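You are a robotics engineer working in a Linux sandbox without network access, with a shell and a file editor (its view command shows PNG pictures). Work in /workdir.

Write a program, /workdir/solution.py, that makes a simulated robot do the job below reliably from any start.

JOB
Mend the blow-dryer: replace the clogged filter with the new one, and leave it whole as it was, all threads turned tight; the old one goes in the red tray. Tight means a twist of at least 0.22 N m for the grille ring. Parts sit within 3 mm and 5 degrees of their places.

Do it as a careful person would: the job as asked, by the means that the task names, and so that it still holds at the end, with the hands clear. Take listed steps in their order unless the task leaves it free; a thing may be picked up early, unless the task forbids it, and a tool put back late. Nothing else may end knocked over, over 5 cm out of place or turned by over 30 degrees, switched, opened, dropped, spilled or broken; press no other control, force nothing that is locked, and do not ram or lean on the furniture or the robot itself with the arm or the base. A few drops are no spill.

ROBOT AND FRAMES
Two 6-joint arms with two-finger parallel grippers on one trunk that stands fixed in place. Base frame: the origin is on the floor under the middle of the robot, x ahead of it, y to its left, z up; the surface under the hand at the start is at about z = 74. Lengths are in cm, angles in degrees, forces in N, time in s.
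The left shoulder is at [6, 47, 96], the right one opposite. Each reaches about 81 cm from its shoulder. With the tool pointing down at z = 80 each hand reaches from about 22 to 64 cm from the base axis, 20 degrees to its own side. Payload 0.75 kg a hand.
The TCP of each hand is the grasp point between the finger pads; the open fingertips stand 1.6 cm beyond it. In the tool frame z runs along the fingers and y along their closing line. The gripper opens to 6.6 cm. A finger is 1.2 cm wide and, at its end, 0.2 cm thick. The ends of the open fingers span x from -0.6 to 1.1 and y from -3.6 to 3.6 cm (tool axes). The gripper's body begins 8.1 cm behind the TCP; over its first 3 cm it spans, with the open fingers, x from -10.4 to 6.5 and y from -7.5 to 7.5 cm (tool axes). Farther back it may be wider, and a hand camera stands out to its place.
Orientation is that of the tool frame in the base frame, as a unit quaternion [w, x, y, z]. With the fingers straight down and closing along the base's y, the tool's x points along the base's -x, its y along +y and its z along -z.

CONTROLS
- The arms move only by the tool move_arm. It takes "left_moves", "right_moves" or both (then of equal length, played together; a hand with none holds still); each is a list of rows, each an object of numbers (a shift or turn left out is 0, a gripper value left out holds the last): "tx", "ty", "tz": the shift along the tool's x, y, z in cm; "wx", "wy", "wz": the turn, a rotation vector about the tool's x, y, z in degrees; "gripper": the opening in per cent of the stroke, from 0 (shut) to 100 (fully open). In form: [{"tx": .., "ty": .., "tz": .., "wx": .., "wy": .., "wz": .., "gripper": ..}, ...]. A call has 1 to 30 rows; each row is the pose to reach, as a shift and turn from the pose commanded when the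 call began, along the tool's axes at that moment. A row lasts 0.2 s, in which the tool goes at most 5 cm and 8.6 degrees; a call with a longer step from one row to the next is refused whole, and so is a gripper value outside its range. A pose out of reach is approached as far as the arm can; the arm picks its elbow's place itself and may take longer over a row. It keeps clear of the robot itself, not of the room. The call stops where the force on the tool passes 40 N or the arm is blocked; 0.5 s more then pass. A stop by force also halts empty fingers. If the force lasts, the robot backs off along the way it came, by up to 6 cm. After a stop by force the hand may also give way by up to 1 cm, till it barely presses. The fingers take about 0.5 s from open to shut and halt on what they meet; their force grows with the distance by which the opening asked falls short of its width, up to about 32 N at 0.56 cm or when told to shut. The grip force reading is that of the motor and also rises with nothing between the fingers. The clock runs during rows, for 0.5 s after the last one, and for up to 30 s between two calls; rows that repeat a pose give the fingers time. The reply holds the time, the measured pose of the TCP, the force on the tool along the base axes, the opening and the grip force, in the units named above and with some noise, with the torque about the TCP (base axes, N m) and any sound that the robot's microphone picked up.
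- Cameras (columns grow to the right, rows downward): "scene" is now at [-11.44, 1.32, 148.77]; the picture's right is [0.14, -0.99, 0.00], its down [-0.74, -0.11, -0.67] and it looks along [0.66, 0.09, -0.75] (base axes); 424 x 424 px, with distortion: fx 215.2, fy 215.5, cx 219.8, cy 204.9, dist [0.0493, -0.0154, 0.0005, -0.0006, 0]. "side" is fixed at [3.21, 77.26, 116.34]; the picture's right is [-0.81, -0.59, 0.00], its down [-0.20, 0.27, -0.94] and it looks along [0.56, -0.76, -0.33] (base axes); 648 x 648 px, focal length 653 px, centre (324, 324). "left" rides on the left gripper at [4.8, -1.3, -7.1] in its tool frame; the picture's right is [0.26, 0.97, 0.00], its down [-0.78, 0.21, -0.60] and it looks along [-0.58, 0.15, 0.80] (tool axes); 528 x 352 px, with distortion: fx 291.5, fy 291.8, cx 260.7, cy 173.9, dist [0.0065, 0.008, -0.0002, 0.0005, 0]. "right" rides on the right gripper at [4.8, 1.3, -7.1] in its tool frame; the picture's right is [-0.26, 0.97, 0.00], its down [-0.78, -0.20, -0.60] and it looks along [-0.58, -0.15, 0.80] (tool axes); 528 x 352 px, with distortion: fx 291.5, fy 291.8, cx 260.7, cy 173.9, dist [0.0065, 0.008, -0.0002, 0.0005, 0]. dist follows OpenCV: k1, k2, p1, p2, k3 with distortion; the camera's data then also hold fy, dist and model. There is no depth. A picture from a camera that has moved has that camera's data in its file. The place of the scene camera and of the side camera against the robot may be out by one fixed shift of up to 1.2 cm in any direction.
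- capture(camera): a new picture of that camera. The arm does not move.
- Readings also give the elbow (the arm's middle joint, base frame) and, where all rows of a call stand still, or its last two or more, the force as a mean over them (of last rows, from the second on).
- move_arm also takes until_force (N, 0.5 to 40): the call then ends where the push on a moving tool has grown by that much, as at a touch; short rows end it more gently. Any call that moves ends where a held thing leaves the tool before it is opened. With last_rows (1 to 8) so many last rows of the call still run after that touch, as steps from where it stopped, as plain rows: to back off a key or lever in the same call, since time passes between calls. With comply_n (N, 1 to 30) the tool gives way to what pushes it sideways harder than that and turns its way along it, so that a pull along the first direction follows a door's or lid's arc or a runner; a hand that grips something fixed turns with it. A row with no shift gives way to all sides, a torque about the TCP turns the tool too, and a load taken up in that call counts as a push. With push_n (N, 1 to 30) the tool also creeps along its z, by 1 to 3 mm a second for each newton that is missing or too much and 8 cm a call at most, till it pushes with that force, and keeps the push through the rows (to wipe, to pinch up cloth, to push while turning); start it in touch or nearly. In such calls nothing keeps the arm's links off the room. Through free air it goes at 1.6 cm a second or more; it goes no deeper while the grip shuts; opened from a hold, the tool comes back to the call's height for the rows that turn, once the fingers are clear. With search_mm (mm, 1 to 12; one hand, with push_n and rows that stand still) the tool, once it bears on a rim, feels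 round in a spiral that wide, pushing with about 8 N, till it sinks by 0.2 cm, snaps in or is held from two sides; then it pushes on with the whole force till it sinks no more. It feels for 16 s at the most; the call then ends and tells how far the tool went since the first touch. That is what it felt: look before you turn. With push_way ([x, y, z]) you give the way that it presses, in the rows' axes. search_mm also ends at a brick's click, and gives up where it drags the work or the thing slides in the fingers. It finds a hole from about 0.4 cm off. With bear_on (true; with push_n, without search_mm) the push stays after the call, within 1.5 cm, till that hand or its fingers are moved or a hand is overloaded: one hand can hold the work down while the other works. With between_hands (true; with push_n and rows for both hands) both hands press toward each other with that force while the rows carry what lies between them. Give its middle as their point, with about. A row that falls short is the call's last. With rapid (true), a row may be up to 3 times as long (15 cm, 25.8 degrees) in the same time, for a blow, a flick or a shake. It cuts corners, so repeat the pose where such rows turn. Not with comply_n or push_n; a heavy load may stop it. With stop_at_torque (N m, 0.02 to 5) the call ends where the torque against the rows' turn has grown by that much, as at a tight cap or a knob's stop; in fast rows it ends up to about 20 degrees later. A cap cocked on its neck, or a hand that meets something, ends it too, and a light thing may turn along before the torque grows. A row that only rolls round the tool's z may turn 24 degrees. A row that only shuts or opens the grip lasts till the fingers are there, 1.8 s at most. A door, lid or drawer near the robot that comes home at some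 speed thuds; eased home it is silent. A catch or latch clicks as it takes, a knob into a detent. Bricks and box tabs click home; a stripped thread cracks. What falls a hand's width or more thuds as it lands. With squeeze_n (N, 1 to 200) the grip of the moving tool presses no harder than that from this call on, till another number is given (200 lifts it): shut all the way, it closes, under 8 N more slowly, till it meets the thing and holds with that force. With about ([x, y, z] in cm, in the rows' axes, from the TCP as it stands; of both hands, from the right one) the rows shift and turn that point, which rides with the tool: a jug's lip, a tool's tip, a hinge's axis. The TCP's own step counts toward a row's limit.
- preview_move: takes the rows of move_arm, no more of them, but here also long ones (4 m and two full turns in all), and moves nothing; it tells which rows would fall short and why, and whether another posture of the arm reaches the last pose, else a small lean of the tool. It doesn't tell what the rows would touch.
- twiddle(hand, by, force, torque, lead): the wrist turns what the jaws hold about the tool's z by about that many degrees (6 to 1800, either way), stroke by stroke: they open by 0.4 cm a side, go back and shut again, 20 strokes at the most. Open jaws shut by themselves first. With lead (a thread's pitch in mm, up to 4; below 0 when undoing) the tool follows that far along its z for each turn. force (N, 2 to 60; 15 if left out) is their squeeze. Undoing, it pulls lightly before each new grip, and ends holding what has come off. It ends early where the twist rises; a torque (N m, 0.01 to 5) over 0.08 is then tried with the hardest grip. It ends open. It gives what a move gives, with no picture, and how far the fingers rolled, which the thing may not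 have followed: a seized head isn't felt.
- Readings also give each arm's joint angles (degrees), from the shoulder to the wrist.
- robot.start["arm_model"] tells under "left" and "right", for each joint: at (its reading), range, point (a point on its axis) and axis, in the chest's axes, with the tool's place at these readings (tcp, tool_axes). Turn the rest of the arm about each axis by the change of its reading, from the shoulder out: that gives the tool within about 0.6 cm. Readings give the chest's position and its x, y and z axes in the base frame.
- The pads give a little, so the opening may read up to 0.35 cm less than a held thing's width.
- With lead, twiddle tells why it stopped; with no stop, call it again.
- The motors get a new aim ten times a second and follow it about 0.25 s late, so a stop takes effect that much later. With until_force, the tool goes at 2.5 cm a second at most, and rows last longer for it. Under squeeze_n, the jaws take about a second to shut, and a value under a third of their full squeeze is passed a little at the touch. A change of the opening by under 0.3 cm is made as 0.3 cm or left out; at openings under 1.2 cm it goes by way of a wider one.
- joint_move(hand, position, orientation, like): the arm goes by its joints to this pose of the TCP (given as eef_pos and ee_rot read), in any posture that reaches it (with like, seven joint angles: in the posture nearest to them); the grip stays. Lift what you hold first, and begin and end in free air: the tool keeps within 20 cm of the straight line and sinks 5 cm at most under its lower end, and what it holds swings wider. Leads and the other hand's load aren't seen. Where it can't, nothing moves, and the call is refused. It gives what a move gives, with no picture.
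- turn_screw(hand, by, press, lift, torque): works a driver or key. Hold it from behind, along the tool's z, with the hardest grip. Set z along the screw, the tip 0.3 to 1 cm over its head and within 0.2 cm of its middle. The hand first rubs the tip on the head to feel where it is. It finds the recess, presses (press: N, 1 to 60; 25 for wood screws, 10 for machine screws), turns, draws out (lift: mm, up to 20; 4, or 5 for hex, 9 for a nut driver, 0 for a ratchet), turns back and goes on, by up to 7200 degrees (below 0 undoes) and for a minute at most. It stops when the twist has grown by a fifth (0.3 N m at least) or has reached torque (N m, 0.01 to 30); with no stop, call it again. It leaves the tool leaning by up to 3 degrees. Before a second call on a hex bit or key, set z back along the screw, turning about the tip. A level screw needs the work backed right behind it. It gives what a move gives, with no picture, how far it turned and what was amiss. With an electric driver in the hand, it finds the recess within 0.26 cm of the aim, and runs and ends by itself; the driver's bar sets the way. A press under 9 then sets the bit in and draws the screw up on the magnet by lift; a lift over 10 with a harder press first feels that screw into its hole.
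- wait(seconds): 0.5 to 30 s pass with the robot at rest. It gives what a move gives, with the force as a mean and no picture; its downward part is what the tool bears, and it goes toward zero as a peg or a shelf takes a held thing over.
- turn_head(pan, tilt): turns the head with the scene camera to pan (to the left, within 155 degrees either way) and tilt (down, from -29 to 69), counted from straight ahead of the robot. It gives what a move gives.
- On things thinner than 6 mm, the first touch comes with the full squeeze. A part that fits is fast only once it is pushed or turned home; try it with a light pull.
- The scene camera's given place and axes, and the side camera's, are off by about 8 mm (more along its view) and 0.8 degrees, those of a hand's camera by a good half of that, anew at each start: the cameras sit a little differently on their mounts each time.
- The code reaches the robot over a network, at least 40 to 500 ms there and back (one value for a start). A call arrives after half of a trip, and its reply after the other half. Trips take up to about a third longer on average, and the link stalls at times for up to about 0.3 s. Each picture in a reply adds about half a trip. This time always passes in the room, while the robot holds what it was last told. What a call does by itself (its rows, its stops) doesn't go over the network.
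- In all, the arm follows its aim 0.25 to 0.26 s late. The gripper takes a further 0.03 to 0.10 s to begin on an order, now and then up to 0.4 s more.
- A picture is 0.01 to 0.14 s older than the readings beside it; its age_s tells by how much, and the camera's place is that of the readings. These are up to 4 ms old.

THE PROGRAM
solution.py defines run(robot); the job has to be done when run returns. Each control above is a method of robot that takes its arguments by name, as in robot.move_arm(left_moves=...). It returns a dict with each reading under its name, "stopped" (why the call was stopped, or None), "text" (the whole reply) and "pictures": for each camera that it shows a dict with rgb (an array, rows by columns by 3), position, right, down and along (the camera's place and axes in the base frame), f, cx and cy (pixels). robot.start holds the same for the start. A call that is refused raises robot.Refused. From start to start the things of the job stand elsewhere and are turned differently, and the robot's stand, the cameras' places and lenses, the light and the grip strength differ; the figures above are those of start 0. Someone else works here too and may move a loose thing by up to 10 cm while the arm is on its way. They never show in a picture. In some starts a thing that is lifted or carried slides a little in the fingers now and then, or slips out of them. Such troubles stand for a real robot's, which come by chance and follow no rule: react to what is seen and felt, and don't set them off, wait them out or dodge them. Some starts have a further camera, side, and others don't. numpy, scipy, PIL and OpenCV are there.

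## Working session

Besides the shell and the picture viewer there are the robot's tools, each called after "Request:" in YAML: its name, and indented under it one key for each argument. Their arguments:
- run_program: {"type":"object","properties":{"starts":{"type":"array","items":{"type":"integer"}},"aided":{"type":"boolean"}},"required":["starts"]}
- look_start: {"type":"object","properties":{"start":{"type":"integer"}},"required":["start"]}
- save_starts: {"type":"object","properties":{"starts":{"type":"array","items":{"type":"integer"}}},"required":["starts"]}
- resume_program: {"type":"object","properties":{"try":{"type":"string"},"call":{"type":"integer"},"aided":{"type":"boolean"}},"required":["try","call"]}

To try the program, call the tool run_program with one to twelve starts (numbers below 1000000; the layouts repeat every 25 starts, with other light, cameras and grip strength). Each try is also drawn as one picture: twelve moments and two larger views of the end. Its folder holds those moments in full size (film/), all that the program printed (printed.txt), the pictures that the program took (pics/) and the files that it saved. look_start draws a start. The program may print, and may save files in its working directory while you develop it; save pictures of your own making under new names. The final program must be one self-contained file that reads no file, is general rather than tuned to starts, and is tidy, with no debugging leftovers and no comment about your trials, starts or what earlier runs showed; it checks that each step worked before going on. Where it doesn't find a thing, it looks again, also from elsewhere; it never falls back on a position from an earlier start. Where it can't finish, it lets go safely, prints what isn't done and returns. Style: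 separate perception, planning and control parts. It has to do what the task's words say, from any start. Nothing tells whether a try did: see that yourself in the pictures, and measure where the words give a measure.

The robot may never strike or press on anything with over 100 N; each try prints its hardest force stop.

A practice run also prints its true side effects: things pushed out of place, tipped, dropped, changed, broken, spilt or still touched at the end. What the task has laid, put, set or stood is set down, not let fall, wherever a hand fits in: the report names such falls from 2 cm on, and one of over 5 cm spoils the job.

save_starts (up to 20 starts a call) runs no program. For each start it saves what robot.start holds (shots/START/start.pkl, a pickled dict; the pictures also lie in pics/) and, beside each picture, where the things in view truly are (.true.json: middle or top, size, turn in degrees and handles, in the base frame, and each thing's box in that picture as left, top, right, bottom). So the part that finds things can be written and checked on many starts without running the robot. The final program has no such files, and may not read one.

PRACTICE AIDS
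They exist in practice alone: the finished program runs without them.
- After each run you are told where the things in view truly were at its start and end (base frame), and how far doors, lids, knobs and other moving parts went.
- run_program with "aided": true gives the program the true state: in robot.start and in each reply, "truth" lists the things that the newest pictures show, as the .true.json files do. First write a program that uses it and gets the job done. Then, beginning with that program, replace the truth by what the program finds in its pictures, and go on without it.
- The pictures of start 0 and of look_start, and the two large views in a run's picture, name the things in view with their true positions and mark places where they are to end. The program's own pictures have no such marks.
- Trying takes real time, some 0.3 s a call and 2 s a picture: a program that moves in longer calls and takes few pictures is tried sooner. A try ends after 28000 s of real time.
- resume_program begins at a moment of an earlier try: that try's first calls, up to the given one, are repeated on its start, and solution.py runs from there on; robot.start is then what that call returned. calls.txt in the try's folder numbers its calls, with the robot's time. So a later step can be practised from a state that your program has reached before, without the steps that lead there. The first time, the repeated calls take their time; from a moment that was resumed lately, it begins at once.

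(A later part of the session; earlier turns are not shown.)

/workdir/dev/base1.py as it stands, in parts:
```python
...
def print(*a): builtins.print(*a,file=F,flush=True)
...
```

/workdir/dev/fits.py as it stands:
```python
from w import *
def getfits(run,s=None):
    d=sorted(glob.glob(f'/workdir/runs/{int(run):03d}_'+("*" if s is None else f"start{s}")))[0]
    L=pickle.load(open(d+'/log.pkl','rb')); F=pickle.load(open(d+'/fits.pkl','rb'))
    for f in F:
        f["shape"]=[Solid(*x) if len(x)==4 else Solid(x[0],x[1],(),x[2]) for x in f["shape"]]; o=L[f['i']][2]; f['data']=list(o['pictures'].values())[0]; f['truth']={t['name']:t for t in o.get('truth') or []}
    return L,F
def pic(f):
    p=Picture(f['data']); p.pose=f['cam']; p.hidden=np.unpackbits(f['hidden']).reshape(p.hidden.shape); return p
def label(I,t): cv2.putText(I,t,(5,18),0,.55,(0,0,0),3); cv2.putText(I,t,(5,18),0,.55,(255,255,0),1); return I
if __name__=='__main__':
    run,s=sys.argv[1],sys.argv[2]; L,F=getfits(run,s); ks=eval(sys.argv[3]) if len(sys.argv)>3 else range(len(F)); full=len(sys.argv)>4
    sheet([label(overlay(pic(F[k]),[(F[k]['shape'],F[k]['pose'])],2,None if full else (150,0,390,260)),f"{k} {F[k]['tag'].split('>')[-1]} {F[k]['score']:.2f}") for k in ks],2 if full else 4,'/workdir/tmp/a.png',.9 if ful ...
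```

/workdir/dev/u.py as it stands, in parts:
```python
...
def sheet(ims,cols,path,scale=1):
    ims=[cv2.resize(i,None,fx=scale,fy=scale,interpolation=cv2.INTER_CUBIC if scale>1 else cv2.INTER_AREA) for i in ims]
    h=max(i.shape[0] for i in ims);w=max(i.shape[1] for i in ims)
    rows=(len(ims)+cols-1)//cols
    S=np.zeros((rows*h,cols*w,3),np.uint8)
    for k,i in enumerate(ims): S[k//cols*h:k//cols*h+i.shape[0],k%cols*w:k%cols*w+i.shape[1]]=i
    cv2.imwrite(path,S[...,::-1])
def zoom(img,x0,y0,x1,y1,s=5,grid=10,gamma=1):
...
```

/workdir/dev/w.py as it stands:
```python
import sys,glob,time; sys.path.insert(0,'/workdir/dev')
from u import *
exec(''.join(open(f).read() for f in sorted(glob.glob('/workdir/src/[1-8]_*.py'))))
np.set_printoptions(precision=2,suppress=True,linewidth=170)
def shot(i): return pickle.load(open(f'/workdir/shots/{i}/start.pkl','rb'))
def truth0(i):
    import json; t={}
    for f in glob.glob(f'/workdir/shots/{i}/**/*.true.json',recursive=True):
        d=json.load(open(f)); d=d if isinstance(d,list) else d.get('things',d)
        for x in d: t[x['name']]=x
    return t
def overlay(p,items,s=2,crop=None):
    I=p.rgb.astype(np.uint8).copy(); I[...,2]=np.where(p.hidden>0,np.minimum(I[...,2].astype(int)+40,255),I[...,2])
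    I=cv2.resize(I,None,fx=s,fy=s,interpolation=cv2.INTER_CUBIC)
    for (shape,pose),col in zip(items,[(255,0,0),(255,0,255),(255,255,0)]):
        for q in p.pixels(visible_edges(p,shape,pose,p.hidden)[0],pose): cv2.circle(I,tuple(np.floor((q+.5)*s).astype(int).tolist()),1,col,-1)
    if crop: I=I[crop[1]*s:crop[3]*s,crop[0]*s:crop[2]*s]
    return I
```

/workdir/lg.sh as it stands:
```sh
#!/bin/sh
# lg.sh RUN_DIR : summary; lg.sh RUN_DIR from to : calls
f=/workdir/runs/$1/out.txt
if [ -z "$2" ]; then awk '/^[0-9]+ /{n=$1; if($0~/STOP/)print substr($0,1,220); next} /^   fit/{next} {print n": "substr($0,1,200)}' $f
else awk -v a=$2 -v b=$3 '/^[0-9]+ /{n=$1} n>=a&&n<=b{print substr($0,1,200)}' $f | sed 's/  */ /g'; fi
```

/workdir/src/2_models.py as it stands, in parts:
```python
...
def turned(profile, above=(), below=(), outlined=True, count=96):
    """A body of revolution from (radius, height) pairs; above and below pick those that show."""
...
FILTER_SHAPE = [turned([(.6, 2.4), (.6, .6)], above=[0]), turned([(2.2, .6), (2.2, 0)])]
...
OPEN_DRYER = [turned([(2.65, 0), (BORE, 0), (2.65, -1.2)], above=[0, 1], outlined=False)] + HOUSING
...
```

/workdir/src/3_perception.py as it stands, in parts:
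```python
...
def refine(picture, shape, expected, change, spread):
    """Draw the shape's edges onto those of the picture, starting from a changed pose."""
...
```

View /workdir/runs/013_start1/film.png

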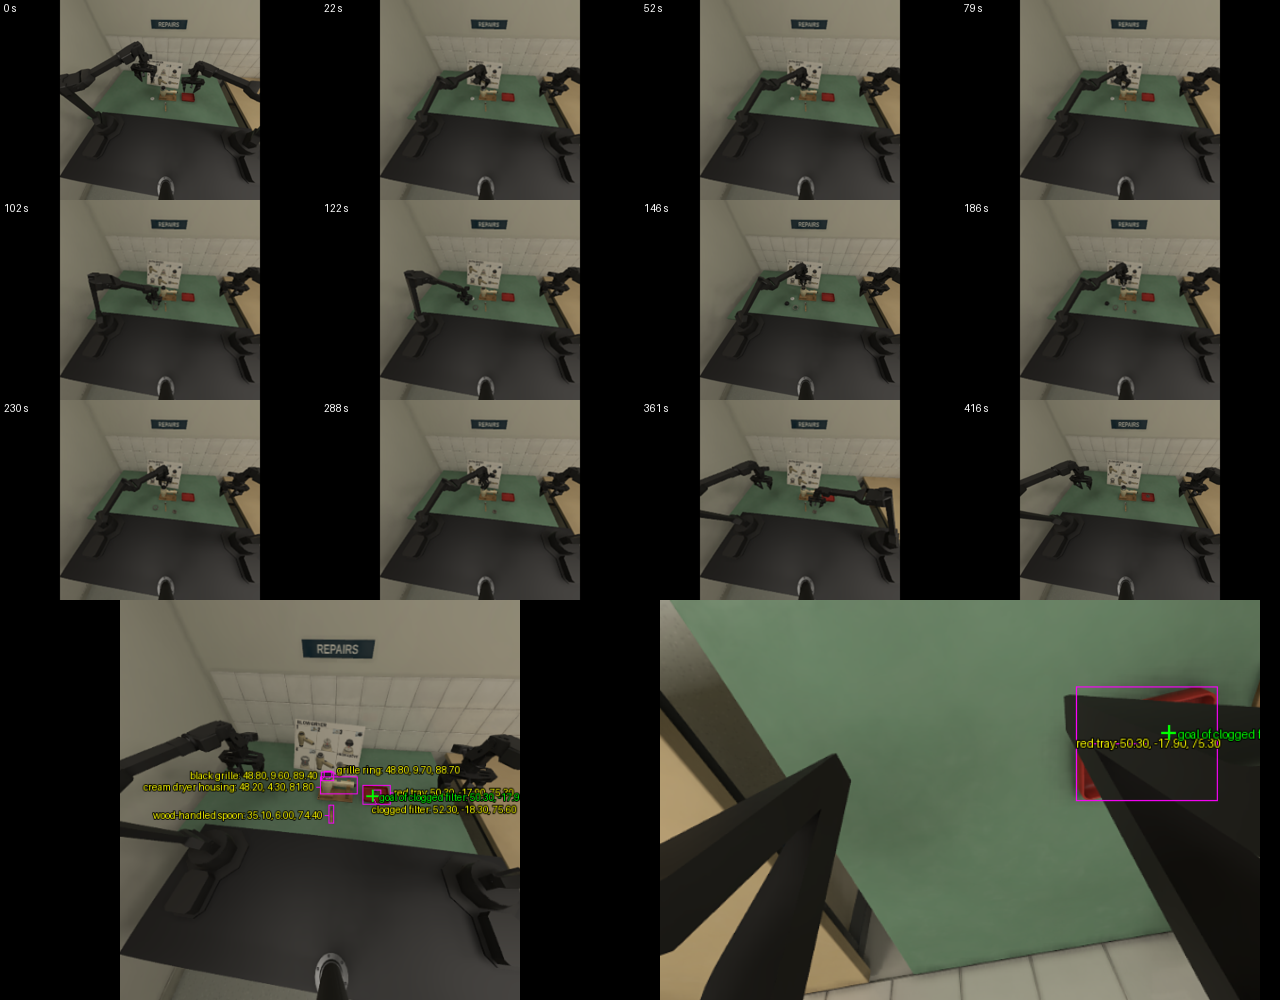

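```bash
cd /workdir && ./lg.sh 013_start1 96 134 | cut -c1-170; echo; ./lg.sh 013_start1 231 271 | cut -c1-150
```

```text
97 166 find>go 21 [45.87 20.79 84. ] q6 -12.9 w 6.58 Fz 2.4 Tz -0.01 
 fit 34 pic 98 locate_part 2 0.78 [43.93 22.59 74.3 ] tilt[-1.7 -1.9] d [-0.32 0.09 0.3 ]
seated? [ -3.11 12.3 -13.74] tilt[-3.7 -2. ]
99 168 pick_up>go 7 [43.98 22.62 79.97] q6 41.3 w 6.58 Fz 1.8 Tz -0.03 ne[44.2, 22.4, 75.2]y22t0 
100 169 pick_up>open 1 [43.89 22.69 79.77] q6 41.4 w 2.98 Fz 1.8 Tz -0.04 ne[44.2, 22.4, 75.2]y22t0 
 fit 35 pic 101 locate_part 2 0.60 [44.2 22.69 74.01] tilt[ 2.2 -2.5] d [0.2 0.19 0.01]
 fit 36 pic 101 locate_part 2 0.61 [44.2 22.69 74. ] tilt[ 2.6 -2.9] d [0.2 0.19 0. ]
 fit 37 pic 101 locate_part 2 0.90 [43.8 22.53 74.58] tilt[ 18.1 -46.1] d [ 0.16 0.03 -1.47]
 fit 38 pic 101 locate_part 2 0.89 [43.81 22.52 74.58] tilt[ 18.4 -46. ] d [-0. 0.13 -1.47]
 fit 39 pic 101 locate_part 2 0.89 [43.81 22.52 74.58] tilt[ 18.8 -45.9] d [-0.08 0.21 -1.47]
 fit 40 pic 101 locate_part 2 0.88 [44.22 22.66 74.9 ] tilt[-2.5 7.2] d [ 0.22 0.52 -1.15]
 fit 41 pic 101 locate_part 2 0.61 [44.31 22.75 74.26] tilt[10.4 15.4] d [ 0.2 0.44 -1.8 ]
 fit 42 pic 101 locate_part 2 0.54 [44.09 22.48 75.42] tilt[-0.4 13.4] d [-0.1 0.09 -0.63]
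 fit 43 pic 101 locate_part 2 0.89 [44.21 22.66 74.95] tilt[-3.5 7.6] d [-0.15 0.16 -1.1 ]
 fit 44 pic 101 locate_part 2 0.90 [44.21 22.67 74.95] tilt[-4. 7.5] d [ 0.02 0.06 -1.1 ]
 fit 45 pic 101 locate_part 2 0.87 [44.21 22.67 74.96] tilt[-4.6 7.1] d [ 0.09 -0.02 -1.09]
 fit 46 pic 101 locate_part 2 0.88 [44.21 22.67 74.95] tilt[-4.8 6.8] d [ 0.21 -0.18 -1.1 ]
 fit 47 pic 101 locate_part 2 0.84 [44.21 22.68 74.93] tilt[-4.7 6.3] d [ 0.32 -0.02 -1.12]
 fit 48 pic 101 locate_part 2 0.90 [43.81 22.53 74.57] tilt[ 17.6 -46.1] d [ 0. -0.08 -1.48]
102 172 pick_up>back_off 4 [43.94 22.58 83.19] q6 41.3 w 2.98 Fz -4.1 Tz -0.01 
SETBACK the new filter was not where it had been seen
103 174 find>open 1 [44.01 22.55 83.36] q6 41.3 w 6.58 Fz -3.5 Tz -0.03 
 fit 49 pic 104 locate_part 2 0.73 [44.15 22.7 74.04] tilt[ 1.2 -3.1] d [0.15 0.2 0.04]
seated? [ -2.88 12.38 -14.01] tilt[-0.9 -3.3]
105 175 pick_up>go 2 [44.32 22.41 79.67] q6 41.2 w 6.58 Fz 2.1 Tz 0.02 ne[44.2, 22.4, 75.2]y22t0 
106 176 pick_up>open 1 [44.4 22.54 79.53] q6 41.0 w 2.98 Fz 1.9 Tz -0.01 ne[44.2, 22.4, 75.2]y22t0 
 fit 50 pic 107 locate_part 2 0.62 [44.16 22.65 74.09] tilt[ 3. -0.1] d [-0.09 -0.1 0.09]
108 177 pick_up>settle 1 [44.35 22.66 78.37] q6 41.1 w 2.98 Fz 2.7 Tz 0.03 ne[44.2, 22.4, 75.2]y22t0 
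109 178 pick_up>settle 2 [44.4 22.61 76.87] q6 41.1 w 2.98 Fz 1.5 Tz 0.0 ne[44.2, 22.4, 75.2]y22t0 
 fit 51 pic 110 locate_part 2 0.69 [44.23 22.61 74.04] tilt[ 0.9 -1. ] d [-0.02 -0.14 0.04]
111 180 pick_up>take 1 [44.43 22.59 76.85] q6 41.1 w 1.04 Fz 3.4 Tz 0.03 ne[44.2, 22.3, 75.2]y22t1 
112 182 pick_up>pick_up 7 [44.52 22.45 80.03] q6 41.0 w 1.06 Fz -2.9 Tz -0.01 ne[44.3, 22.2, 78.4]y22t1 
 fit 52 pic 113 locate_part 2 0.68 [44.36 22.38 77.22] tilt[ 0.1 -2.3] d [ 0.03 0. -0.04]
114 186 insert>go 13 [48.53 9.88 93.71] q6 40.9 w 1.06 Fz 0.2 Tz 0.02 ne[48.2, 9.4, 92.0]y12t1 
 fit 53 pic 115 locate_part 2 0.70 [48.29 9.86 90.91] tilt[ 0.9 -1.4] d [-0.03 0.03 0.04]
 fit 54 pic 115 track_dryer 4 0.86 [48.08 10.12 88.94] tilt[1.8 0.5] d [-0.07 0.01 0.02]
rel high [ 0.17 -0.21 1.98] tilt[-1.1 -1.8]
116 188 insert>settle 2 [48.22 9.87 92.17] q6 40.6 w 1.06 Fz -1.3 Tz 0.02 ne[47.9, 9.5, 90.4]y12t3 
117 188 settle>trim 1 [48.32 9.95 92.14] q6 40.6 w 1.06 Fz -1.6 Tz 0.02 ne[48.0, 9.6, 90.4]y12t3 
 fit 55 pic 118 locate_part 2 0.62 [48.04 10.05 89.32] tilt[1.9 0.6] d [ 0.02 0.03 -0.04]
 fit 56 pic 118 track_dryer 4 0.84 [48.13 10.12 88.96] tilt[2. 0.3] d [0.05 0. 0.03]
rel low [-0.1 -0.05 0.36] tilt[-0.1 0.4]
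119 190 feel_down>trim 1 [48.36 10.09 91.63] q6 40.5 w 1.06 Fz 1.5 Tz 0.03 ne[48.0, 9.7, 89.9]y12t3 
120 191 feel_down>trim 1 [48.39 10.09 91.37] q6 40.5 w 1.06 Fz 0.7 Tz -0.02 ne[48.0, 9.7, 89.6]y12t3 
121 192 feel_down>trim 1 [48.47 10.03 90.75] q6 40.5 w 1.06 Fz -1.5 Tz -0.01 ne[48.1, 9.7, 89.0]y12t4 
122 192 feel_down>trim 1 [48.45 10.02 90.58] q6 40.6 w 1.06 Fz 3.0 Tz 0.03 ne[48.1, 9.7, 88.8]y12t4 
123 193 feel_down>trim 1 [48.51 10. 90.56] q6 40.6 w 1.06 Fz 4.8 Tz 0.05 ne[48.1, 9.6, 88.8]y12t4 
124 194 feel_down>trim 1 [48.54 9.97 90.43] q6 40.6 w 1.06 Fz 11.0 Tz -0.02 ne[48.2, 9.6, 88.7]y12t2 
 fit 57 pic 125 track_dryer 4 0.82 [48.23 10.09 88.99] tilt[2. 0.6] d [ 0.1 -0.03 0.02]
rel down [ 0.02 -0.06 -1.35] tilt[0.9 0.6]
126 196 let_go_at_neck>release 3 [48.68 9.85 91.2 ] q6 40.6 w 2.46 Fz -0.3 Tz -0.02 ne[48.3, 9.6, 88.7]y11t2 
127 198 let_go_at_neck>back_off 4 [48.87 9.66 93.73] q6 40.5 w 2.46 Fz -1.3 Tz 0.04 ne[48.3, 9.6, 88.7]y11t2 
128 199 find>open 1 [48.88 9.7 93.78] q6 40.5 w 6.59 Fz -0.5 Tz -0.02 ne[48.3, 9.6, 88.7]y11t2 
 fit 58 pic 129 track_dryer 4 0.91 [48.21 10.13 88.9 ] tilt[1.9 1.2] d [-0.02 0.04 -0.09]
 fit 59 pic 129 best_fit 2 0.00 [48.18 10.17 87.6 ] tilt[1.9 1.2] d [0. 0. 0.]
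 fit 60 pic 129 best_fit 2 0.63 [48.19 10.13 88.94] tilt[ 7.7 -13.4] d [-0.01 -0.01 0.34]
 fit 61 pic 129 best_fit 2 0.62 [48.19 10.13 88.96] tilt[ 6.1 -13.7] d [-0.03 0.01 -0.53]
seated? [-0.02 0.01 1.34] tilt[ 4.8 -15. ]
130 203 pick_up>go 11 [46.92 9.35 94.35] q6 80.3 w 6.59 Fz 1.2 Tz 0.05 ne[48.3, 9.6, 88.7]y11t2 
131 204 pick_up>open 1 [46.91 9.35 94.37] q6 80.3 w 2.99 Fz 0.5 Tz 0.04 ne[48.3, 9.6, 88.7]y11t2 
 fit 62 pic 132 track_dryer 4 0.92 [48.32 10.28 88.76] tilt[0.7 0.4] d [ 0.11 0.15 -0.14]
 fit 63 pic 132 best_fit 2 0.00 [48.31 10.29 87.46] tilt[0.7 0.4] d [0. 0. 0.]
 fit 64 pic 132 best_fit 2 0.46 [48.32 10.25 87.99] tilt[ 10.5 -10.6] d [ 0.01 -0.03 -0.47]
 fit 65 pic 132 best_fit 2 0.55 [48.09 10. 88.33] tilt[ 10.2 -10.2] d [-0.23 -0.27 -1.03]
133 206 pick_up>back_off 4 [46.1 9.01 97. ] q6 79.6 w 2.99 Fz -3.1 Tz -0.04 
SETBACK the new filter was not where it had been seen
134 207 find>open 1 [46.05 8.97 97.41] q6 79.6 w 6.59 Fz -2.2 Tz -0.07 
 fit 66 pic 135 track_dryer 4 0.94 [48.29 10.31 88.76] tilt[0.7 0.6] d [-0.03 0.03 -0. ]
 fit 67 pic 135 best_fit 2 0.00 [48.27 10.32 87.46] tilt[0.7 0.6] d [0. 0. 0.]
 fit 68 pic 135 best_fit 2 0.52 [48.96 10.65 87.5 ] tilt[ 11.7 -17. ] d [ 0.68 0.34 -0.96]
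 fit 69 pic 135 best_fit 2 0.59 [48.72 10.48 87.83] tilt[ 11.6 -16.3] d [ 0.42 0.18 -1.53]
seated? [0. 0. 0.] tilt[-0. 0.]
STEP fit the grille and tighten the ring

232 357 stand_by>cruise 14 [ 31.24 37.48 102.74] q6 20.7 w 6.59 Fz 0.3 Tz 0.01 
233 361 find>go 17 [30.81 -3.38 84.16] q6 60.6 w 6.59 Fz -0.1 Tz -0.01 
 fit 118 pic 234 locate_part 2 0.60 [31.39 -3.79 73.2 ] tilt[ 2.5 -5.6] d [ 0.39 -0.04 -0.8 ]
 fit 119 pic 234 locate_part 2 0.80 [31.21 -3.86 73.88] tilt[-0.8 -7.3] d [ 0.21 -0.11 -0.12]
 fit 120 pic 234 locate_part 2 0.91 [30.88 -3.77 74.6 ] tilt[ -9.9 -37. ] d [ 0.24 -0.02 -1.46]
 fit 121 pic 234 locate_part 2 0.91 [30.89 -3.79 74.58] tilt[ -7.1 -36.5] d [ 0.08 0.07 -1.47]
 fit 122 pic 234 locate_part 2 0.77 [31.16 -3.91 74.24] tilt[ 17.5 -16.1] d [ 0.27 0.03 -1.81]
 fit 123 pic 234 locate_part 2 0.61 [31.19 -3.89 74.3 ] tilt[21.2 1.4] d [ 0.19 0.22 -1.75]
 fit 124 pic 234 locate_part 2 0.51 [31. -3.7 75.67] tilt[15.4 13.9] d [-0.11 0.24 -0.38]
 fit 125 pic 234 locate_part 2 0.58 [30.89 -3.53 76.09] tilt[ 6.3 21.9] d [-0.3 0.33 0.04]
 fit 126 pic 234 locate_part 2 0.56 [31.13 -3.81 74.54] tilt[-6.5 24. ] d [-0.23 -0.06 -1.51]
 fit 127 pic 234 locate_part 2 0.58 [31.31 -3.67 74.56] tilt[-22.2 16.5] d [ 0.11 -0.03 -1.49]
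 fit 128 pic 234 locate_part 2 0.55 [31.26 -3.63 74.51] tilt[-30.5 9.4] d [ 0.15 -0.07 -1.54]
 fit 129 pic 234 locate_part 2 0.75 [31.16 -3.74 74.66] tilt[-14.5 -0.9] d [ 0.16 -0.35 -1.39]
 fit 130 pic 234 locate_part 2 0.90 [30.91 -3.74 74.57] tilt[-14. -34.7] d [ 0.02 -0.18 -1.48]
 fit 131 pic 234 locate_part 2 0.91 [30.88 -3.75 74.59] tilt[-12.1 -36.4] d [ 0.08 -0.11 -1.46]
235 369 pick_up>go 25 [33.84 -4.66 77.47] q6 52.7 w 6.59 Fz 1.3 Tz 0.06 cl[30.3, -3.7, 75.2]y-86t0 
236 370 pick_up>open 1 [33.85 -4.68 77.34] q6 52.6 w 6.21 Fz 1.7 Tz -0.07 cl[30.3, -3.7, 75.2]y-86t0 
 fit 132 pic 237 locate_part 2 0.64 [29.94 -4.33 72.87] tilt[-4.3 0.4] d [-0.56 -0.08 -1.13]
238 372 pick_up>back_off 4 [35.45 -5.41 79.41] q6 53.8 w 6.21 Fz -3.2 Tz -0.1 
SETBACK the clogged filter was not where it had been seen
239 377 find>go 24 [29.94 -4.23 84.24] q6 61.6 w 6.21 Fz 2.2 Tz 0.01 
240 378 find>open 1 [29.89 -4.25 84.12] q6 61.6 w 6.59 Fz 1.3 Tz 0.0 
 fit 133 pic 241 locate_part 2 0.75 [31.3 -3.45 73.89] tilt[ 2.3 -3.4] d [ 0.3 0.05 -0.11]
242 380 pick_up>go 2 [31.19 -3.86 79.39] q6 61.1 w 6.59 Fz 1.0 Tz -0.04 cl[30.3, -3.7, 75.2]y-86t0 
243 381 pick_up>open 1 [31.29 -3.8 79.32] q6 61.1 w 3.01 Fz 1.9 Tz -0.02 cl[30.3, -3.7, 75.2]y-86t0 
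 fit 134 pic 244 locate_part 2 0.68 [30.65 -3.42 73.99] tilt[0.7 2.6] d [-0.1 0.08 -0.01]
245 382 pick_up>settle 1 [31.2 -3.66 78.27] q6 61.0 w 3.01 Fz 2.1 Tz -0.01 cl[30.3, -3.7, 75.2]y-86t0 
246 383 settle>trim 1 [31.11 -3.23 78.18] q6 60.9 w 3.01 Fz 1.4 Tz 0.01 cl[30.3, -3.7, 75.2]y-86t0 
247 384 settle>trim 1 [31.12 -3.23 78.17] q6 60.9 w 3.01 Fz 0.8 Tz -0.02 cl[30.3, -3.7, 75.2]y-86t0 
248 385 settle>trim 1 [31.12 -3.48 78.18] q6 61.0 w 3.01 Fz 1.0 Tz 0.0 cl[30.3, -3.7, 75.2]y-86t0 
249 386 pick_up>settle 2 [31.14 -3.43 76.78] q6 60.9 w 3.01 Fz 1.7 Tz -0.02 cl[30.3, -3.7, 75.2]y-86t0 
 fit 135 pic 250 locate_part 2 0.70 [30.55 -3.41 73.82] tilt[-2.1 -5.4] d [ 0.05 0.09 -0.18]
251 387 pick_up>settle 1 [30.8 -3.43 76.56] q6 62.7 w 3.01 Fz 1.4 Tz 0.03 cl[30.3, -3.7, 75.2]y-86t0 
252 388 settle>trim 1 [30.63 -3.4 76.38] q6 62.7 w 3.01 Fz 1.2 Tz 0.03 cl[30.3, -3.7, 75.2]y-86t0 
253 389 pick_up>take 1 [30.59 -3.49 76.33] q6 62.7 w 1.06 Fz 5.3 Tz 0.0 cl[30.3, -3.9, 75.2]y-86t0 
254 391 pick_up>pick_up 7 [30.67 -3.35 79.1 ] q6 62.7 w 1.06 Fz -3.6 Tz 0.03 cl[30.3, -3.8, 78.0]y-85t0 
 fit 136 pic 255 locate_part 2 0.72 [30.58 -3.42 76.68] tilt[-0.7 -3.7] d [ 0.03 -0.04 0.03]
257 397 stand_by>cruise 19 [ 31.89 -37.43 102.56] q6 21.3 w 1.06 Fz 2.0 Tz 0.0 cl[31.5, -36.9, 101.4]y-83t4 
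259 400 put_in_tray>go 14 [ 52.05 -19.39 83.86] q6 32.0 w 1.06 Fz 0.0 Tz -0.01 cl[51.8, -19.6, 82.7]y-84t2 
 fit 137 pic 260 locate_part 2 0.73 [ 51.97 -19.43 81.38] tilt[-0.1 -4.4] d [ 0. -0.04 -0.01]
261 402 hover>go 2 [ 52.49 -17.98 83.16] q6 31.4 w 1.06 Fz -1.0 Tz -0.03 cl[52.1, -18.1, 82.2]y-84t5 
 fit 138 pic 262 locate_part 2 0.67 [ 52.21 -17.95 80.73] tilt[0.7 0.2] d [-0. -0.04 0.01]
263 404 put_in_tray>set_down 6 [ 52.49 -17.99 77.97] q6 31.3 w 1.06 Fz 2.2 Tz -0.05 re[50.1, -18.0, 75.3]y-90t0 cl[52.2, -18.1, 76.9]y-84t5 
264 405 feel_down>trim 1 [ 52.26 -18.34 77.08] q6 31.2 w 1.04 Fz 1.1 Tz -0.03 re[50.1, -18.0, 75.3]y-90t0 cl[51.9, -18.4, 76.0]y-84t5 
265 406 feel_down>trim 1 [ 52.27 -18.31 76.79] q6 31.2 w 1.04 Fz 5.9 Tz -0.05 re[50.1, -18.0, 75.3]y-90t0 cl[51.9, -18.4, 75.8]y-84t5 
266 407 feel_down>trim 1 [ 52.43 -18.25 76.8 ] q6 31.4 w 1.04 Fz 9.7 Tz -0.03 re[50.3, -17.9, 75.3]y-90t0 cl[52.1, -18.4, 75.7]y-84t5 
267 408 set_down>release 3 [ 52.55 -18.05 77.08] q6 31.5 w 2.54 Fz 1.0 Tz 0.04 re[50.3, -17.9, 75.3]y-90t0 cl[52.3, -18.3, 75.6]y-84t0 
268 410 set_down>back_off 7 [ 53.06 -17.89 82.61] q6 31.4 w 2.54 Fz -2.6 Tz 0.0 
269 411 find>open 1 [ 53.12 -17.89 82.74] q6 31.4 w 6.54 Fz -3.1 Tz 0.0 
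 fit 139 pic 270 locate_part 2 0.77 [ 52.63 -18.47 74.29] tilt[-0.7 -4.8] d [0.13 0.03 0.29]
271 416 stand_by>cruise 16 [ 32.01 -37.64 102.26] q6 21.3 w 6.54 Fz 1.2 Tz -0.02 
```

```bash
cd /workdir/dev && sed -i 's/^exec(/note=lambda *a:None\nexec(/' w.py && python fits.py 13 1 "[34,35,37,51,52,55,58,60,118,119,120,135]"
```

```text
(no output)
```

View /workdir/tmp/a.png

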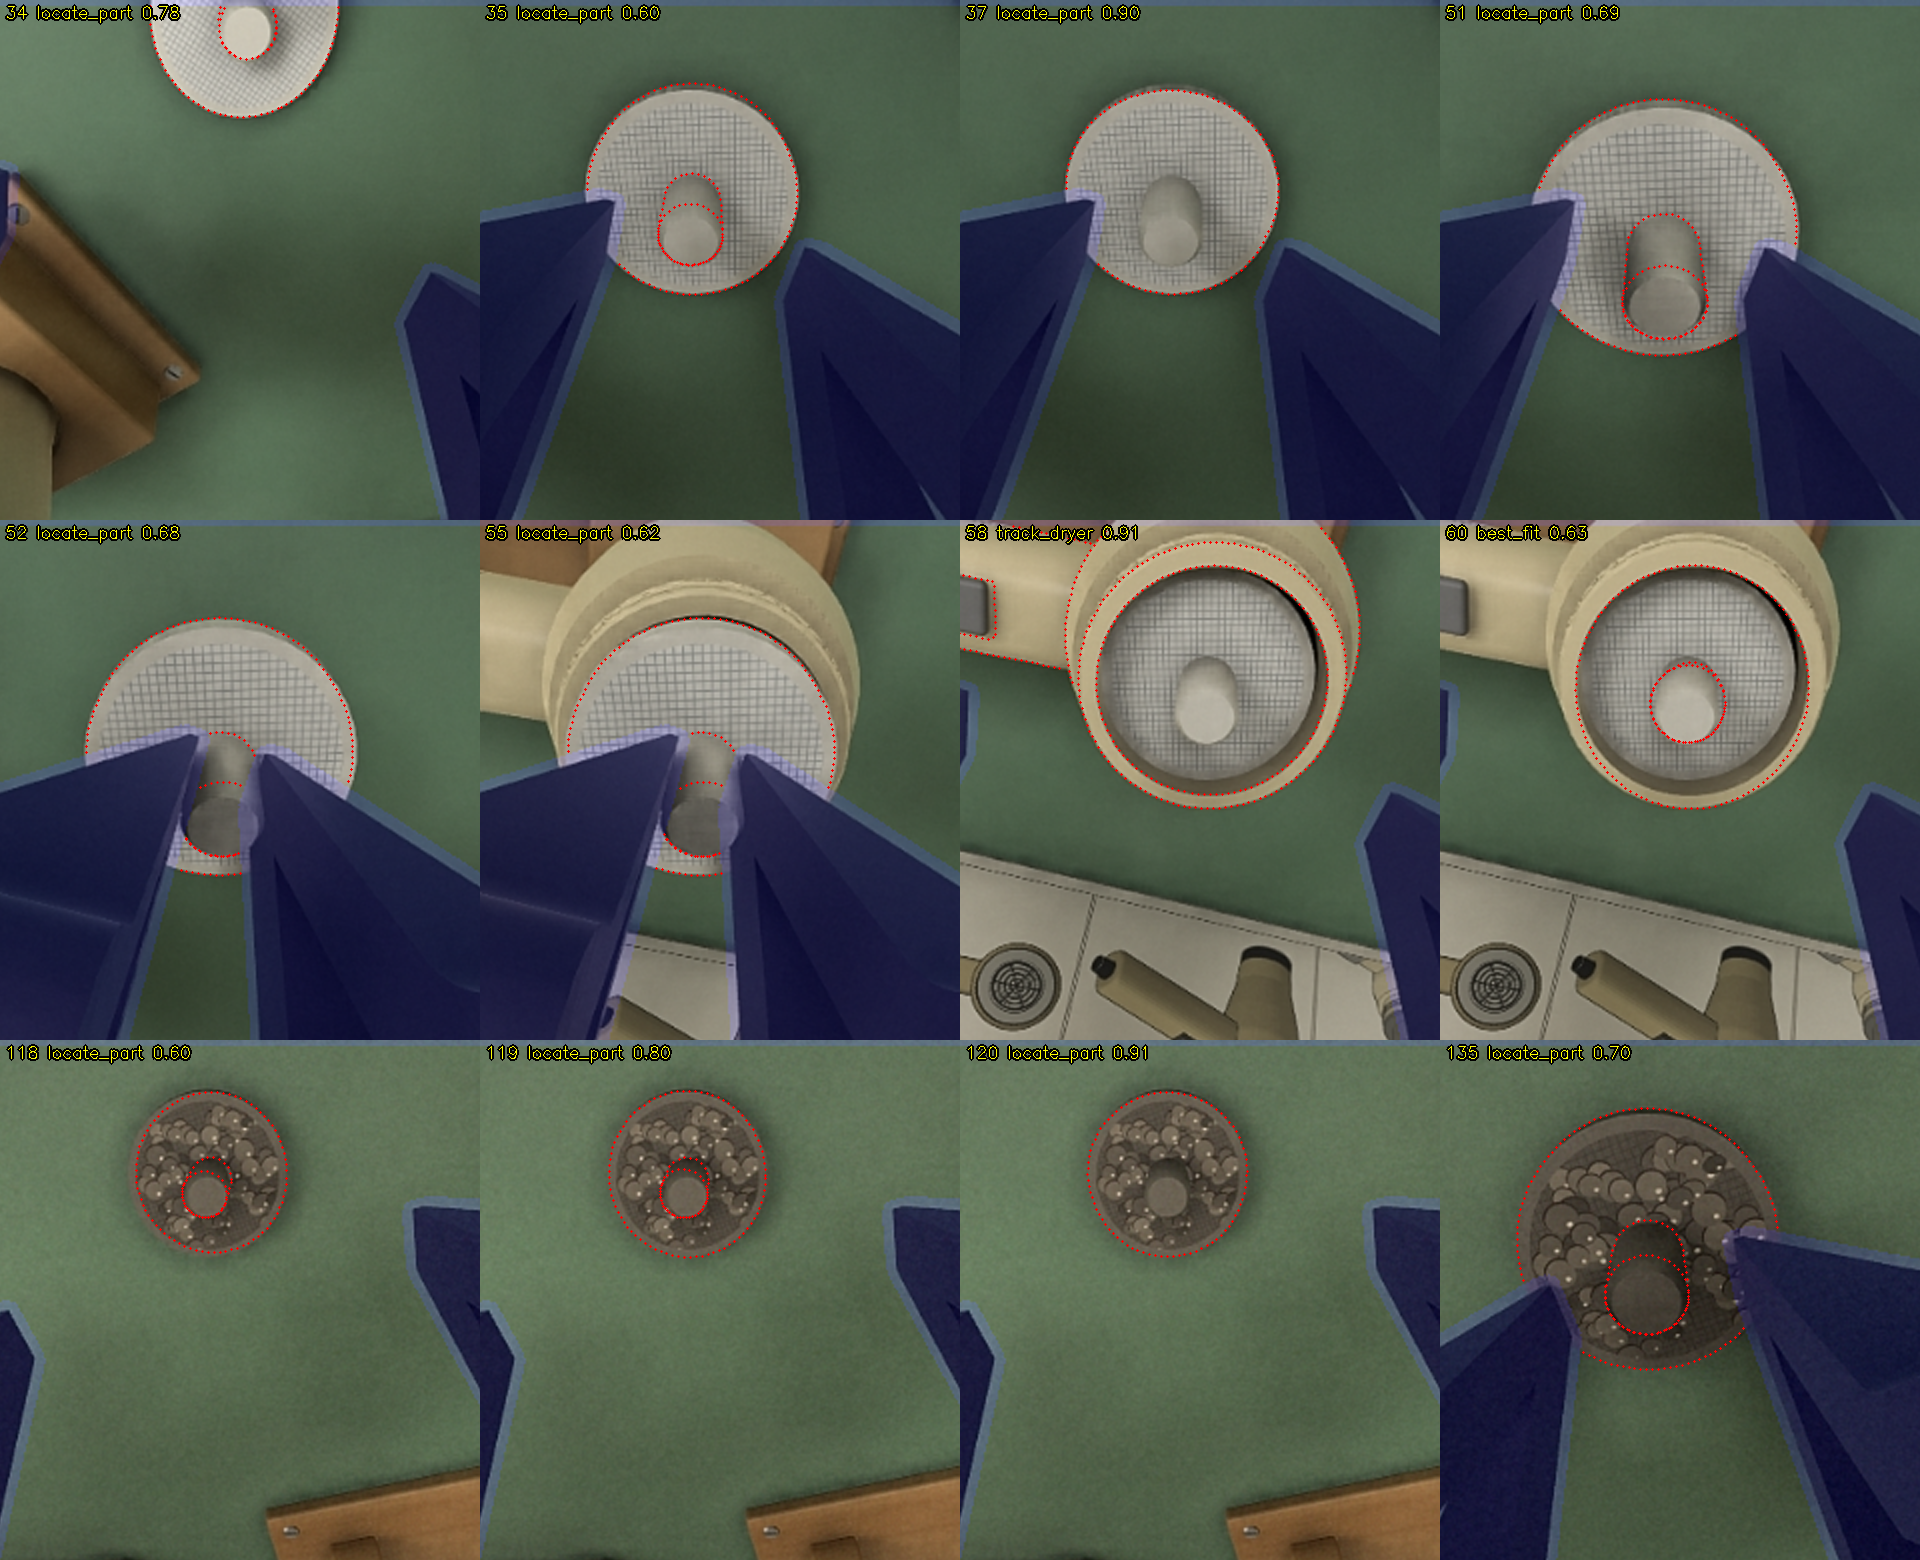

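```bash
cd /workdir/dev && cat > t7.py <<'EOF'
from fits import *
L,F=getfits(13,1)
ks=[35,49,50,51,52,53,55,119,133,134,135,136,137,139]
P={k:pic(F[k]) for k in ks}
def ev(shape):
    r=[refine(P[k],shape,F[k]['pose'],np.zeros(6),np.array([.3,.3,.3,3,3,.1])) for k in ks]
    return np.array([f.score for f in r])
for name,sh in {
 'base':FILTER_SHAPE,
 'ch.1':[turned([(.5,2.4),(.6,2.3),(.6,.6)],above=[0]),turned([(2.2,.6),(2.2,0)])],
 'ch.05':[turned([(.55,2.4),(.6,2.35),(.6,.6)],above=[0]),turned([(2.2,.6),(2.2,0)])],
 'r.55':[turned([(.5,2.4),(.55,2.35),(.55,.6)],above=[0]),turned([(2.2,.6),(2.2,0)])],
 'cone':[turned([(.5,2.4),(.6,.6)],above=[0]),turned([(2.2,.6),(2.2,0)])],
 'ch.1 notop':[turned([(.5,2.4),(.6,2.3),(.6,.6)]),turned([(2.2,.6),(2.2,0)])],
 'ch.1 disc top':[turned([(.5,2.4),(.6,2.3),(.6,.6)],above=[0]),turned([(2.2,.6),(2.2,0)],above=[0],below=[1],outlined=False)],
 'ch.1 disc both':[turned([(.5,2.4),(.6,2.3),(.6,.6)],above=[0]),turned([(2.2,.6),(2.2,.59)]),turned([(2.2,.6),(2.2,0)])],
 'ch.1 disc .4':[turned([(.5,2.4),(.6,2.3),(.6,.4)],above=[0]),turned([(2.2,.4),(2.2,.39)]),turned([(2.2,.4),(2.2,0)])],
 'ch.1 disc .5':[turned([(.5,2.4),(.6,2.3),(.6,.5)],above=[0]),turned([(2.2,.5),(2.2,.49)]),turned([(2.2,.5),(2.2,0)])],
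 }.items():
    s=ev(sh); print(f'{name:16s}',s,s.mean().round(3))
for k,f in enumerate(F):
    if len(f['shape'])==4 and 'see>' in f['tag']+'>' :
        p=pic(f); print(k,f['tag'][-40:],round(f['score'],2),round(refine(p,OPEN_DRYER[:1],f['pose'],np.zeros(6),np.full(6,.1)).score,2))
sheet([zoom(pic(F[k]).rgb.astype(np.uint8),180,30,345,190,5,0) for k in (51,52)],2,'/workdir/tmp/a.png')
EOF
python t7.py
```

```text
base             [0.71 0.73 0.62 0.69 0.68 0.7  0.62 0.81 0.73 0.69 0.64 0.72 0.73 0.76] 0.701
ch.1             [0.77 0.72 0.69 0.78 0.75 0.75 0.73 0.79 0.79 0.61 0.69 0.76 0.78 0.81] 0.745
ch.05            [0.7  0.71 0.64 0.7  0.68 0.75 0.62 0.76 0.76 0.65 0.64 0.73 0.71 0.8 ] 0.703
r.55             [0.66 0.74 0.62 0.68 0.76 0.78 0.79 0.82 0.8  0.62 0.64 0.73 0.8  0.82] 0.733
cone             [0.76 0.8  0.67 0.76 0.82 0.83 0.81 0.87 0.86 0.65 0.74 0.8  0.85 0.86] 0.791
ch.1 notop       [0.71 0.76 0.64 0.8  0.68 0.78 0.7  0.84 0.81 0.73 0.75 0.84 0.83 0.84] 0.764
ch.1 disc top    [0.87 0.85 0.83 0.82 0.74 0.56 0.48 0.81 0.83 0.78 0.82 0.82 0.61 0.79] 0.757
ch.1 disc both   [0.81 0.82 0.76 0.73 0.76 0.71 0.71 0.81 0.83 0.78 0.84 0.82 0.66 0.79] 0.774
ch.1 disc .4     [0.83 0.85 0.79 0.77 0.62 0.66 0.73 0.81 0.84 0.63 0.75 0.7  0.71 0.8 ] 0.749
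ch.1 disc .5     [0.84 0.84 0.83 0.82 0.69 0.53 0.64 0.81 0.82 0.81 0.78 0.83 0.52 0.8 ] 0.756
3 take_off>bring>find>see>track_dryer 0.84 0.0
11 take_off>bring>find>see>track_dryer 0.79 0.0
13 ff>bring>pick_up>pick_up>see>track_dryer 0.8 0.0
15 ff>bring>pick_up>pick_up>see>track_dryer 0.79 0.0
19 take_off>bring>find>see>track_dryer 0.91 0.9
23 ff>bring>pick_up>pick_up>see>track_dryer 0.86 0.9
27 ff>bring>pick_up>pick_up>see>track_dryer 0.87 0.9
58 put_in>bring>find>see>track_dryer 0.91 0.94
62 in>bring>pick_up>pick_up>see>track_dryer 0.92 0.92
66 put_in>bring>find>see>track_dryer 0.94 0.93
85 _dryer>put_in>bring>find>see>track_dryer 0.85 0.0
112 _dryer>put_in>bring>find>see>track_dryer 0.81 0.0
117 close_dryer>tighten_ring>see>track_dryer 0.85 0.0
```

View /workdir/tmp/a.png

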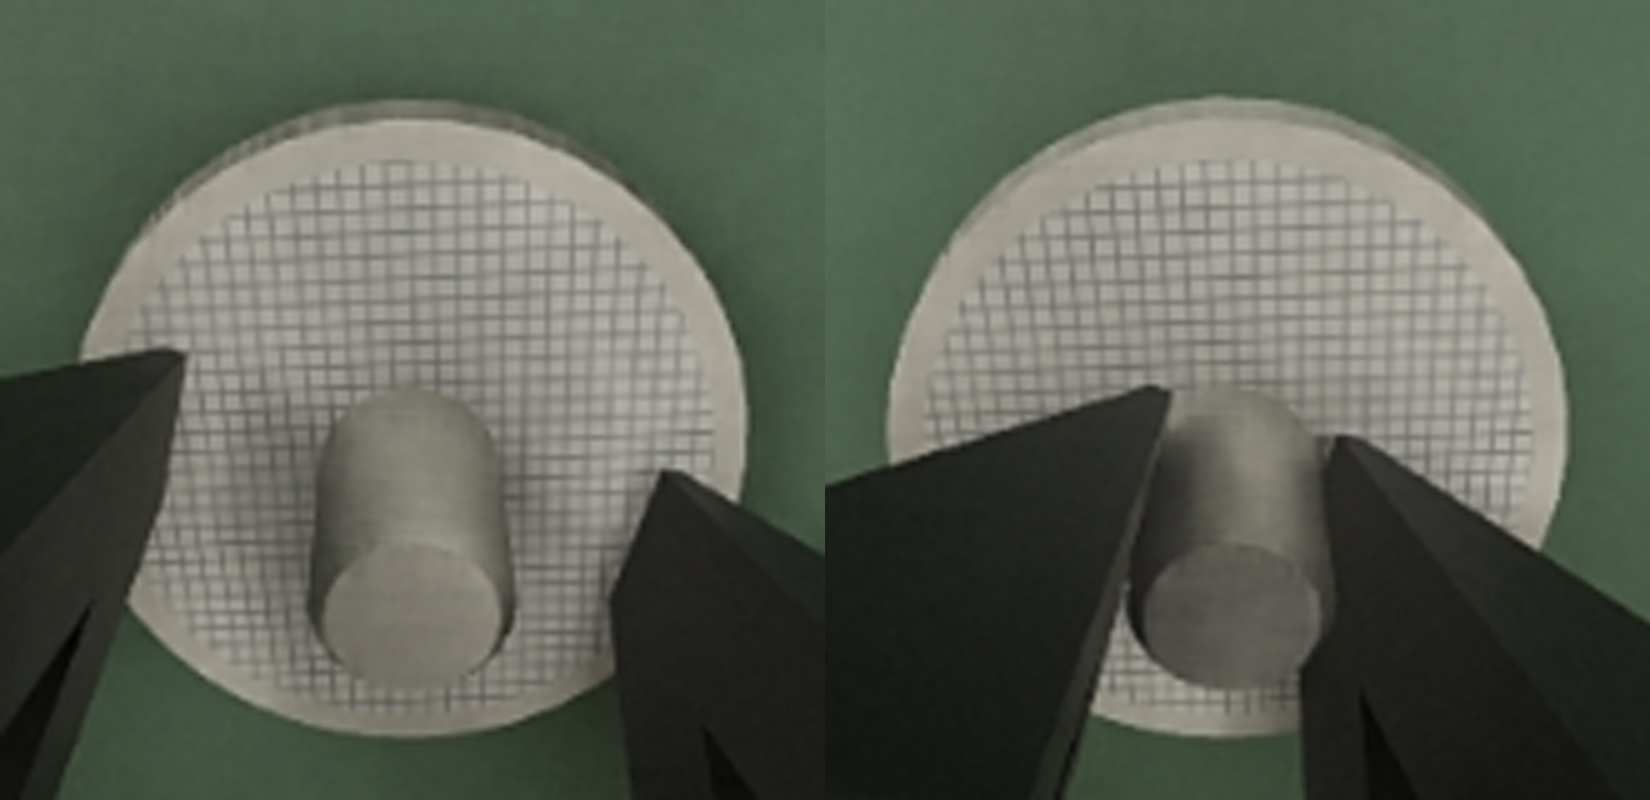

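```bash
cd /workdir/dev && cat > t7.py <<'EOF'
from fits import *
L,F=getfits(13,1)
ks=[35,49,50,51,52,53,55,119,133,134,135,136,137,139]
P={k:pic(F[k]) for k in ks}
def ev(shape):
    r=[refine(P[k],shape,F[k]['pose'],np.zeros(6),np.array([.3,.3,.3,3,3,.1])) for k in ks]
    return np.array([f.score for f in r])
for rt,zc,r,h in product((.48,.5),(2.3,2.2),(.58,.6),(.55,.6,.65)):
    sh=[turned([(rt,2.4),(r,zc),(r,h)],above=[0]),turned([(2.2,h)]),turned([(2.2,h),(2.2,0)])]
    s=ev(sh); print(rt,zc,r,h,s,s.mean().round(3))
EOF
python t7.py
```

```text
0.48 2.3 0.58 0.55 [0.79 0.81 0.78 0.85 0.81 0.76 0.76 0.81 0.86 0.82 0.8  0.84 0.71 0.81] 0.799
0.48 2.3 0.58 0.6 [0.7  0.82 0.73 0.71 0.77 0.74 0.68 0.81 0.86 0.82 0.81 0.8  0.65 0.8 ] 0.765
0.48 2.3 0.58 0.65 [0.66 0.83 0.7  0.71 0.65 0.65 0.59 0.82 0.85 0.81 0.78 0.67 0.52 0.8 ] 0.717
0.48 2.3 0.6 0.55 [0.84 0.84 0.82 0.85 0.78 0.71 0.72 0.82 0.83 0.82 0.82 0.82 0.7  0.81] 0.798
0.48 2.3 0.6 0.6 [0.78 0.83 0.77 0.77 0.73 0.7  0.64 0.82 0.83 0.81 0.81 0.82 0.64 0.8 ] 0.768
0.48 2.3 0.6 0.65 [0.72 0.81 0.74 0.72 0.64 0.66 0.61 0.82 0.83 0.79 0.8  0.7  0.55 0.79] 0.727
0.48 2.2 0.58 0.55 [0.77 0.88 0.71 0.81 0.83 0.79 0.76 0.84 0.87 0.87 0.82 0.84 0.74 0.84] 0.813
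0.48 2.2 0.58 0.6 [0.71 0.86 0.65 0.69 0.75 0.75 0.7  0.84 0.87 0.85 0.8  0.78 0.65 0.84] 0.767
0.48 2.2 0.58 0.65 [0.67 0.84 0.7  0.68 0.65 0.66 0.65 0.85 0.87 0.86 0.77 0.65 0.56 0.84] 0.731
0.48 2.2 0.6 0.55 [0.82 0.88 0.75 0.77 0.83 0.78 0.74 0.8  0.86 0.83 0.84 0.84 0.73 0.82] 0.807
0.48 2.2 0.6 0.6 [0.73 0.87 0.7  0.73 0.75 0.75 0.72 0.8  0.86 0.85 0.83 0.82 0.68 0.8 ] 0.778
0.48 2.2 0.6 0.65 [0.71 0.86 0.69 0.7  0.64 0.74 0.71 0.8  0.85 0.84 0.82 0.68 0.55 0.8 ] 0.742
0.5 2.3 0.58 0.55 [0.81 0.81 0.79 0.81 0.78 0.77 0.76 0.81 0.81 0.81 0.82 0.86 0.73 0.81] 0.8
0.5 2.3 0.58 0.6 [0.73 0.79 0.71 0.72 0.77 0.75 0.7  0.8  0.85 0.82 0.82 0.76 0.66 0.81] 0.764
0.5 2.3 0.58 0.65 [0.69 0.81 0.68 0.69 0.65 0.65 0.63 0.8  0.85 0.81 0.82 0.67 0.57 0.81] 0.722
0.5 2.3 0.6 0.55 [0.84 0.84 0.79 0.83 0.76 0.67 0.57 0.8  0.82 0.81 0.83 0.82 0.72 0.8 ] 0.779
0.5 2.3 0.6 0.6 [0.79 0.82 0.75 0.71 0.74 0.71 0.69 0.81 0.83 0.8  0.84 0.8  0.65 0.79] 0.766
0.5 2.3 0.6 0.65 [0.75 0.8  0.72 0.71 0.64 0.65 0.64 0.81 0.83 0.8  0.83 0.7  0.56 0.8 ] 0.731
0.5 2.2 0.58 0.55 [0.79 0.88 0.76 0.81 0.8  0.76 0.75 0.85 0.86 0.87 0.83 0.84 0.74 0.84] 0.812
0.5 2.2 0.58 0.6 [0.75 0.85 0.7  0.71 0.74 0.76 0.68 0.85 0.86 0.85 0.84 0.75 0.69 0.85] 0.777
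0.5 2.2 0.58 0.65 [0.71 0.83 0.67 0.66 0.63 0.65 0.61 0.85 0.86 0.86 0.81 0.65 0.56 0.85] 0.727
0.5 2.2 0.6 0.55 [0.84 0.87 0.8  0.84 0.81 0.77 0.76 0.8  0.84 0.83 0.85 0.88 0.77 0.81] 0.819
0.5 2.2 0.6 0.6 [0.76 0.86 0.74 0.75 0.74 0.74 0.71 0.8  0.84 0.83 0.86 0.8  0.69 0.79] 0.779
0.5 2.2 0.6 0.65 [0.71 0.86 0.74 0.69 0.64 0.66 0.63 0.79 0.85 0.84 0.85 0.69 0.56 0.79] 0.736
```

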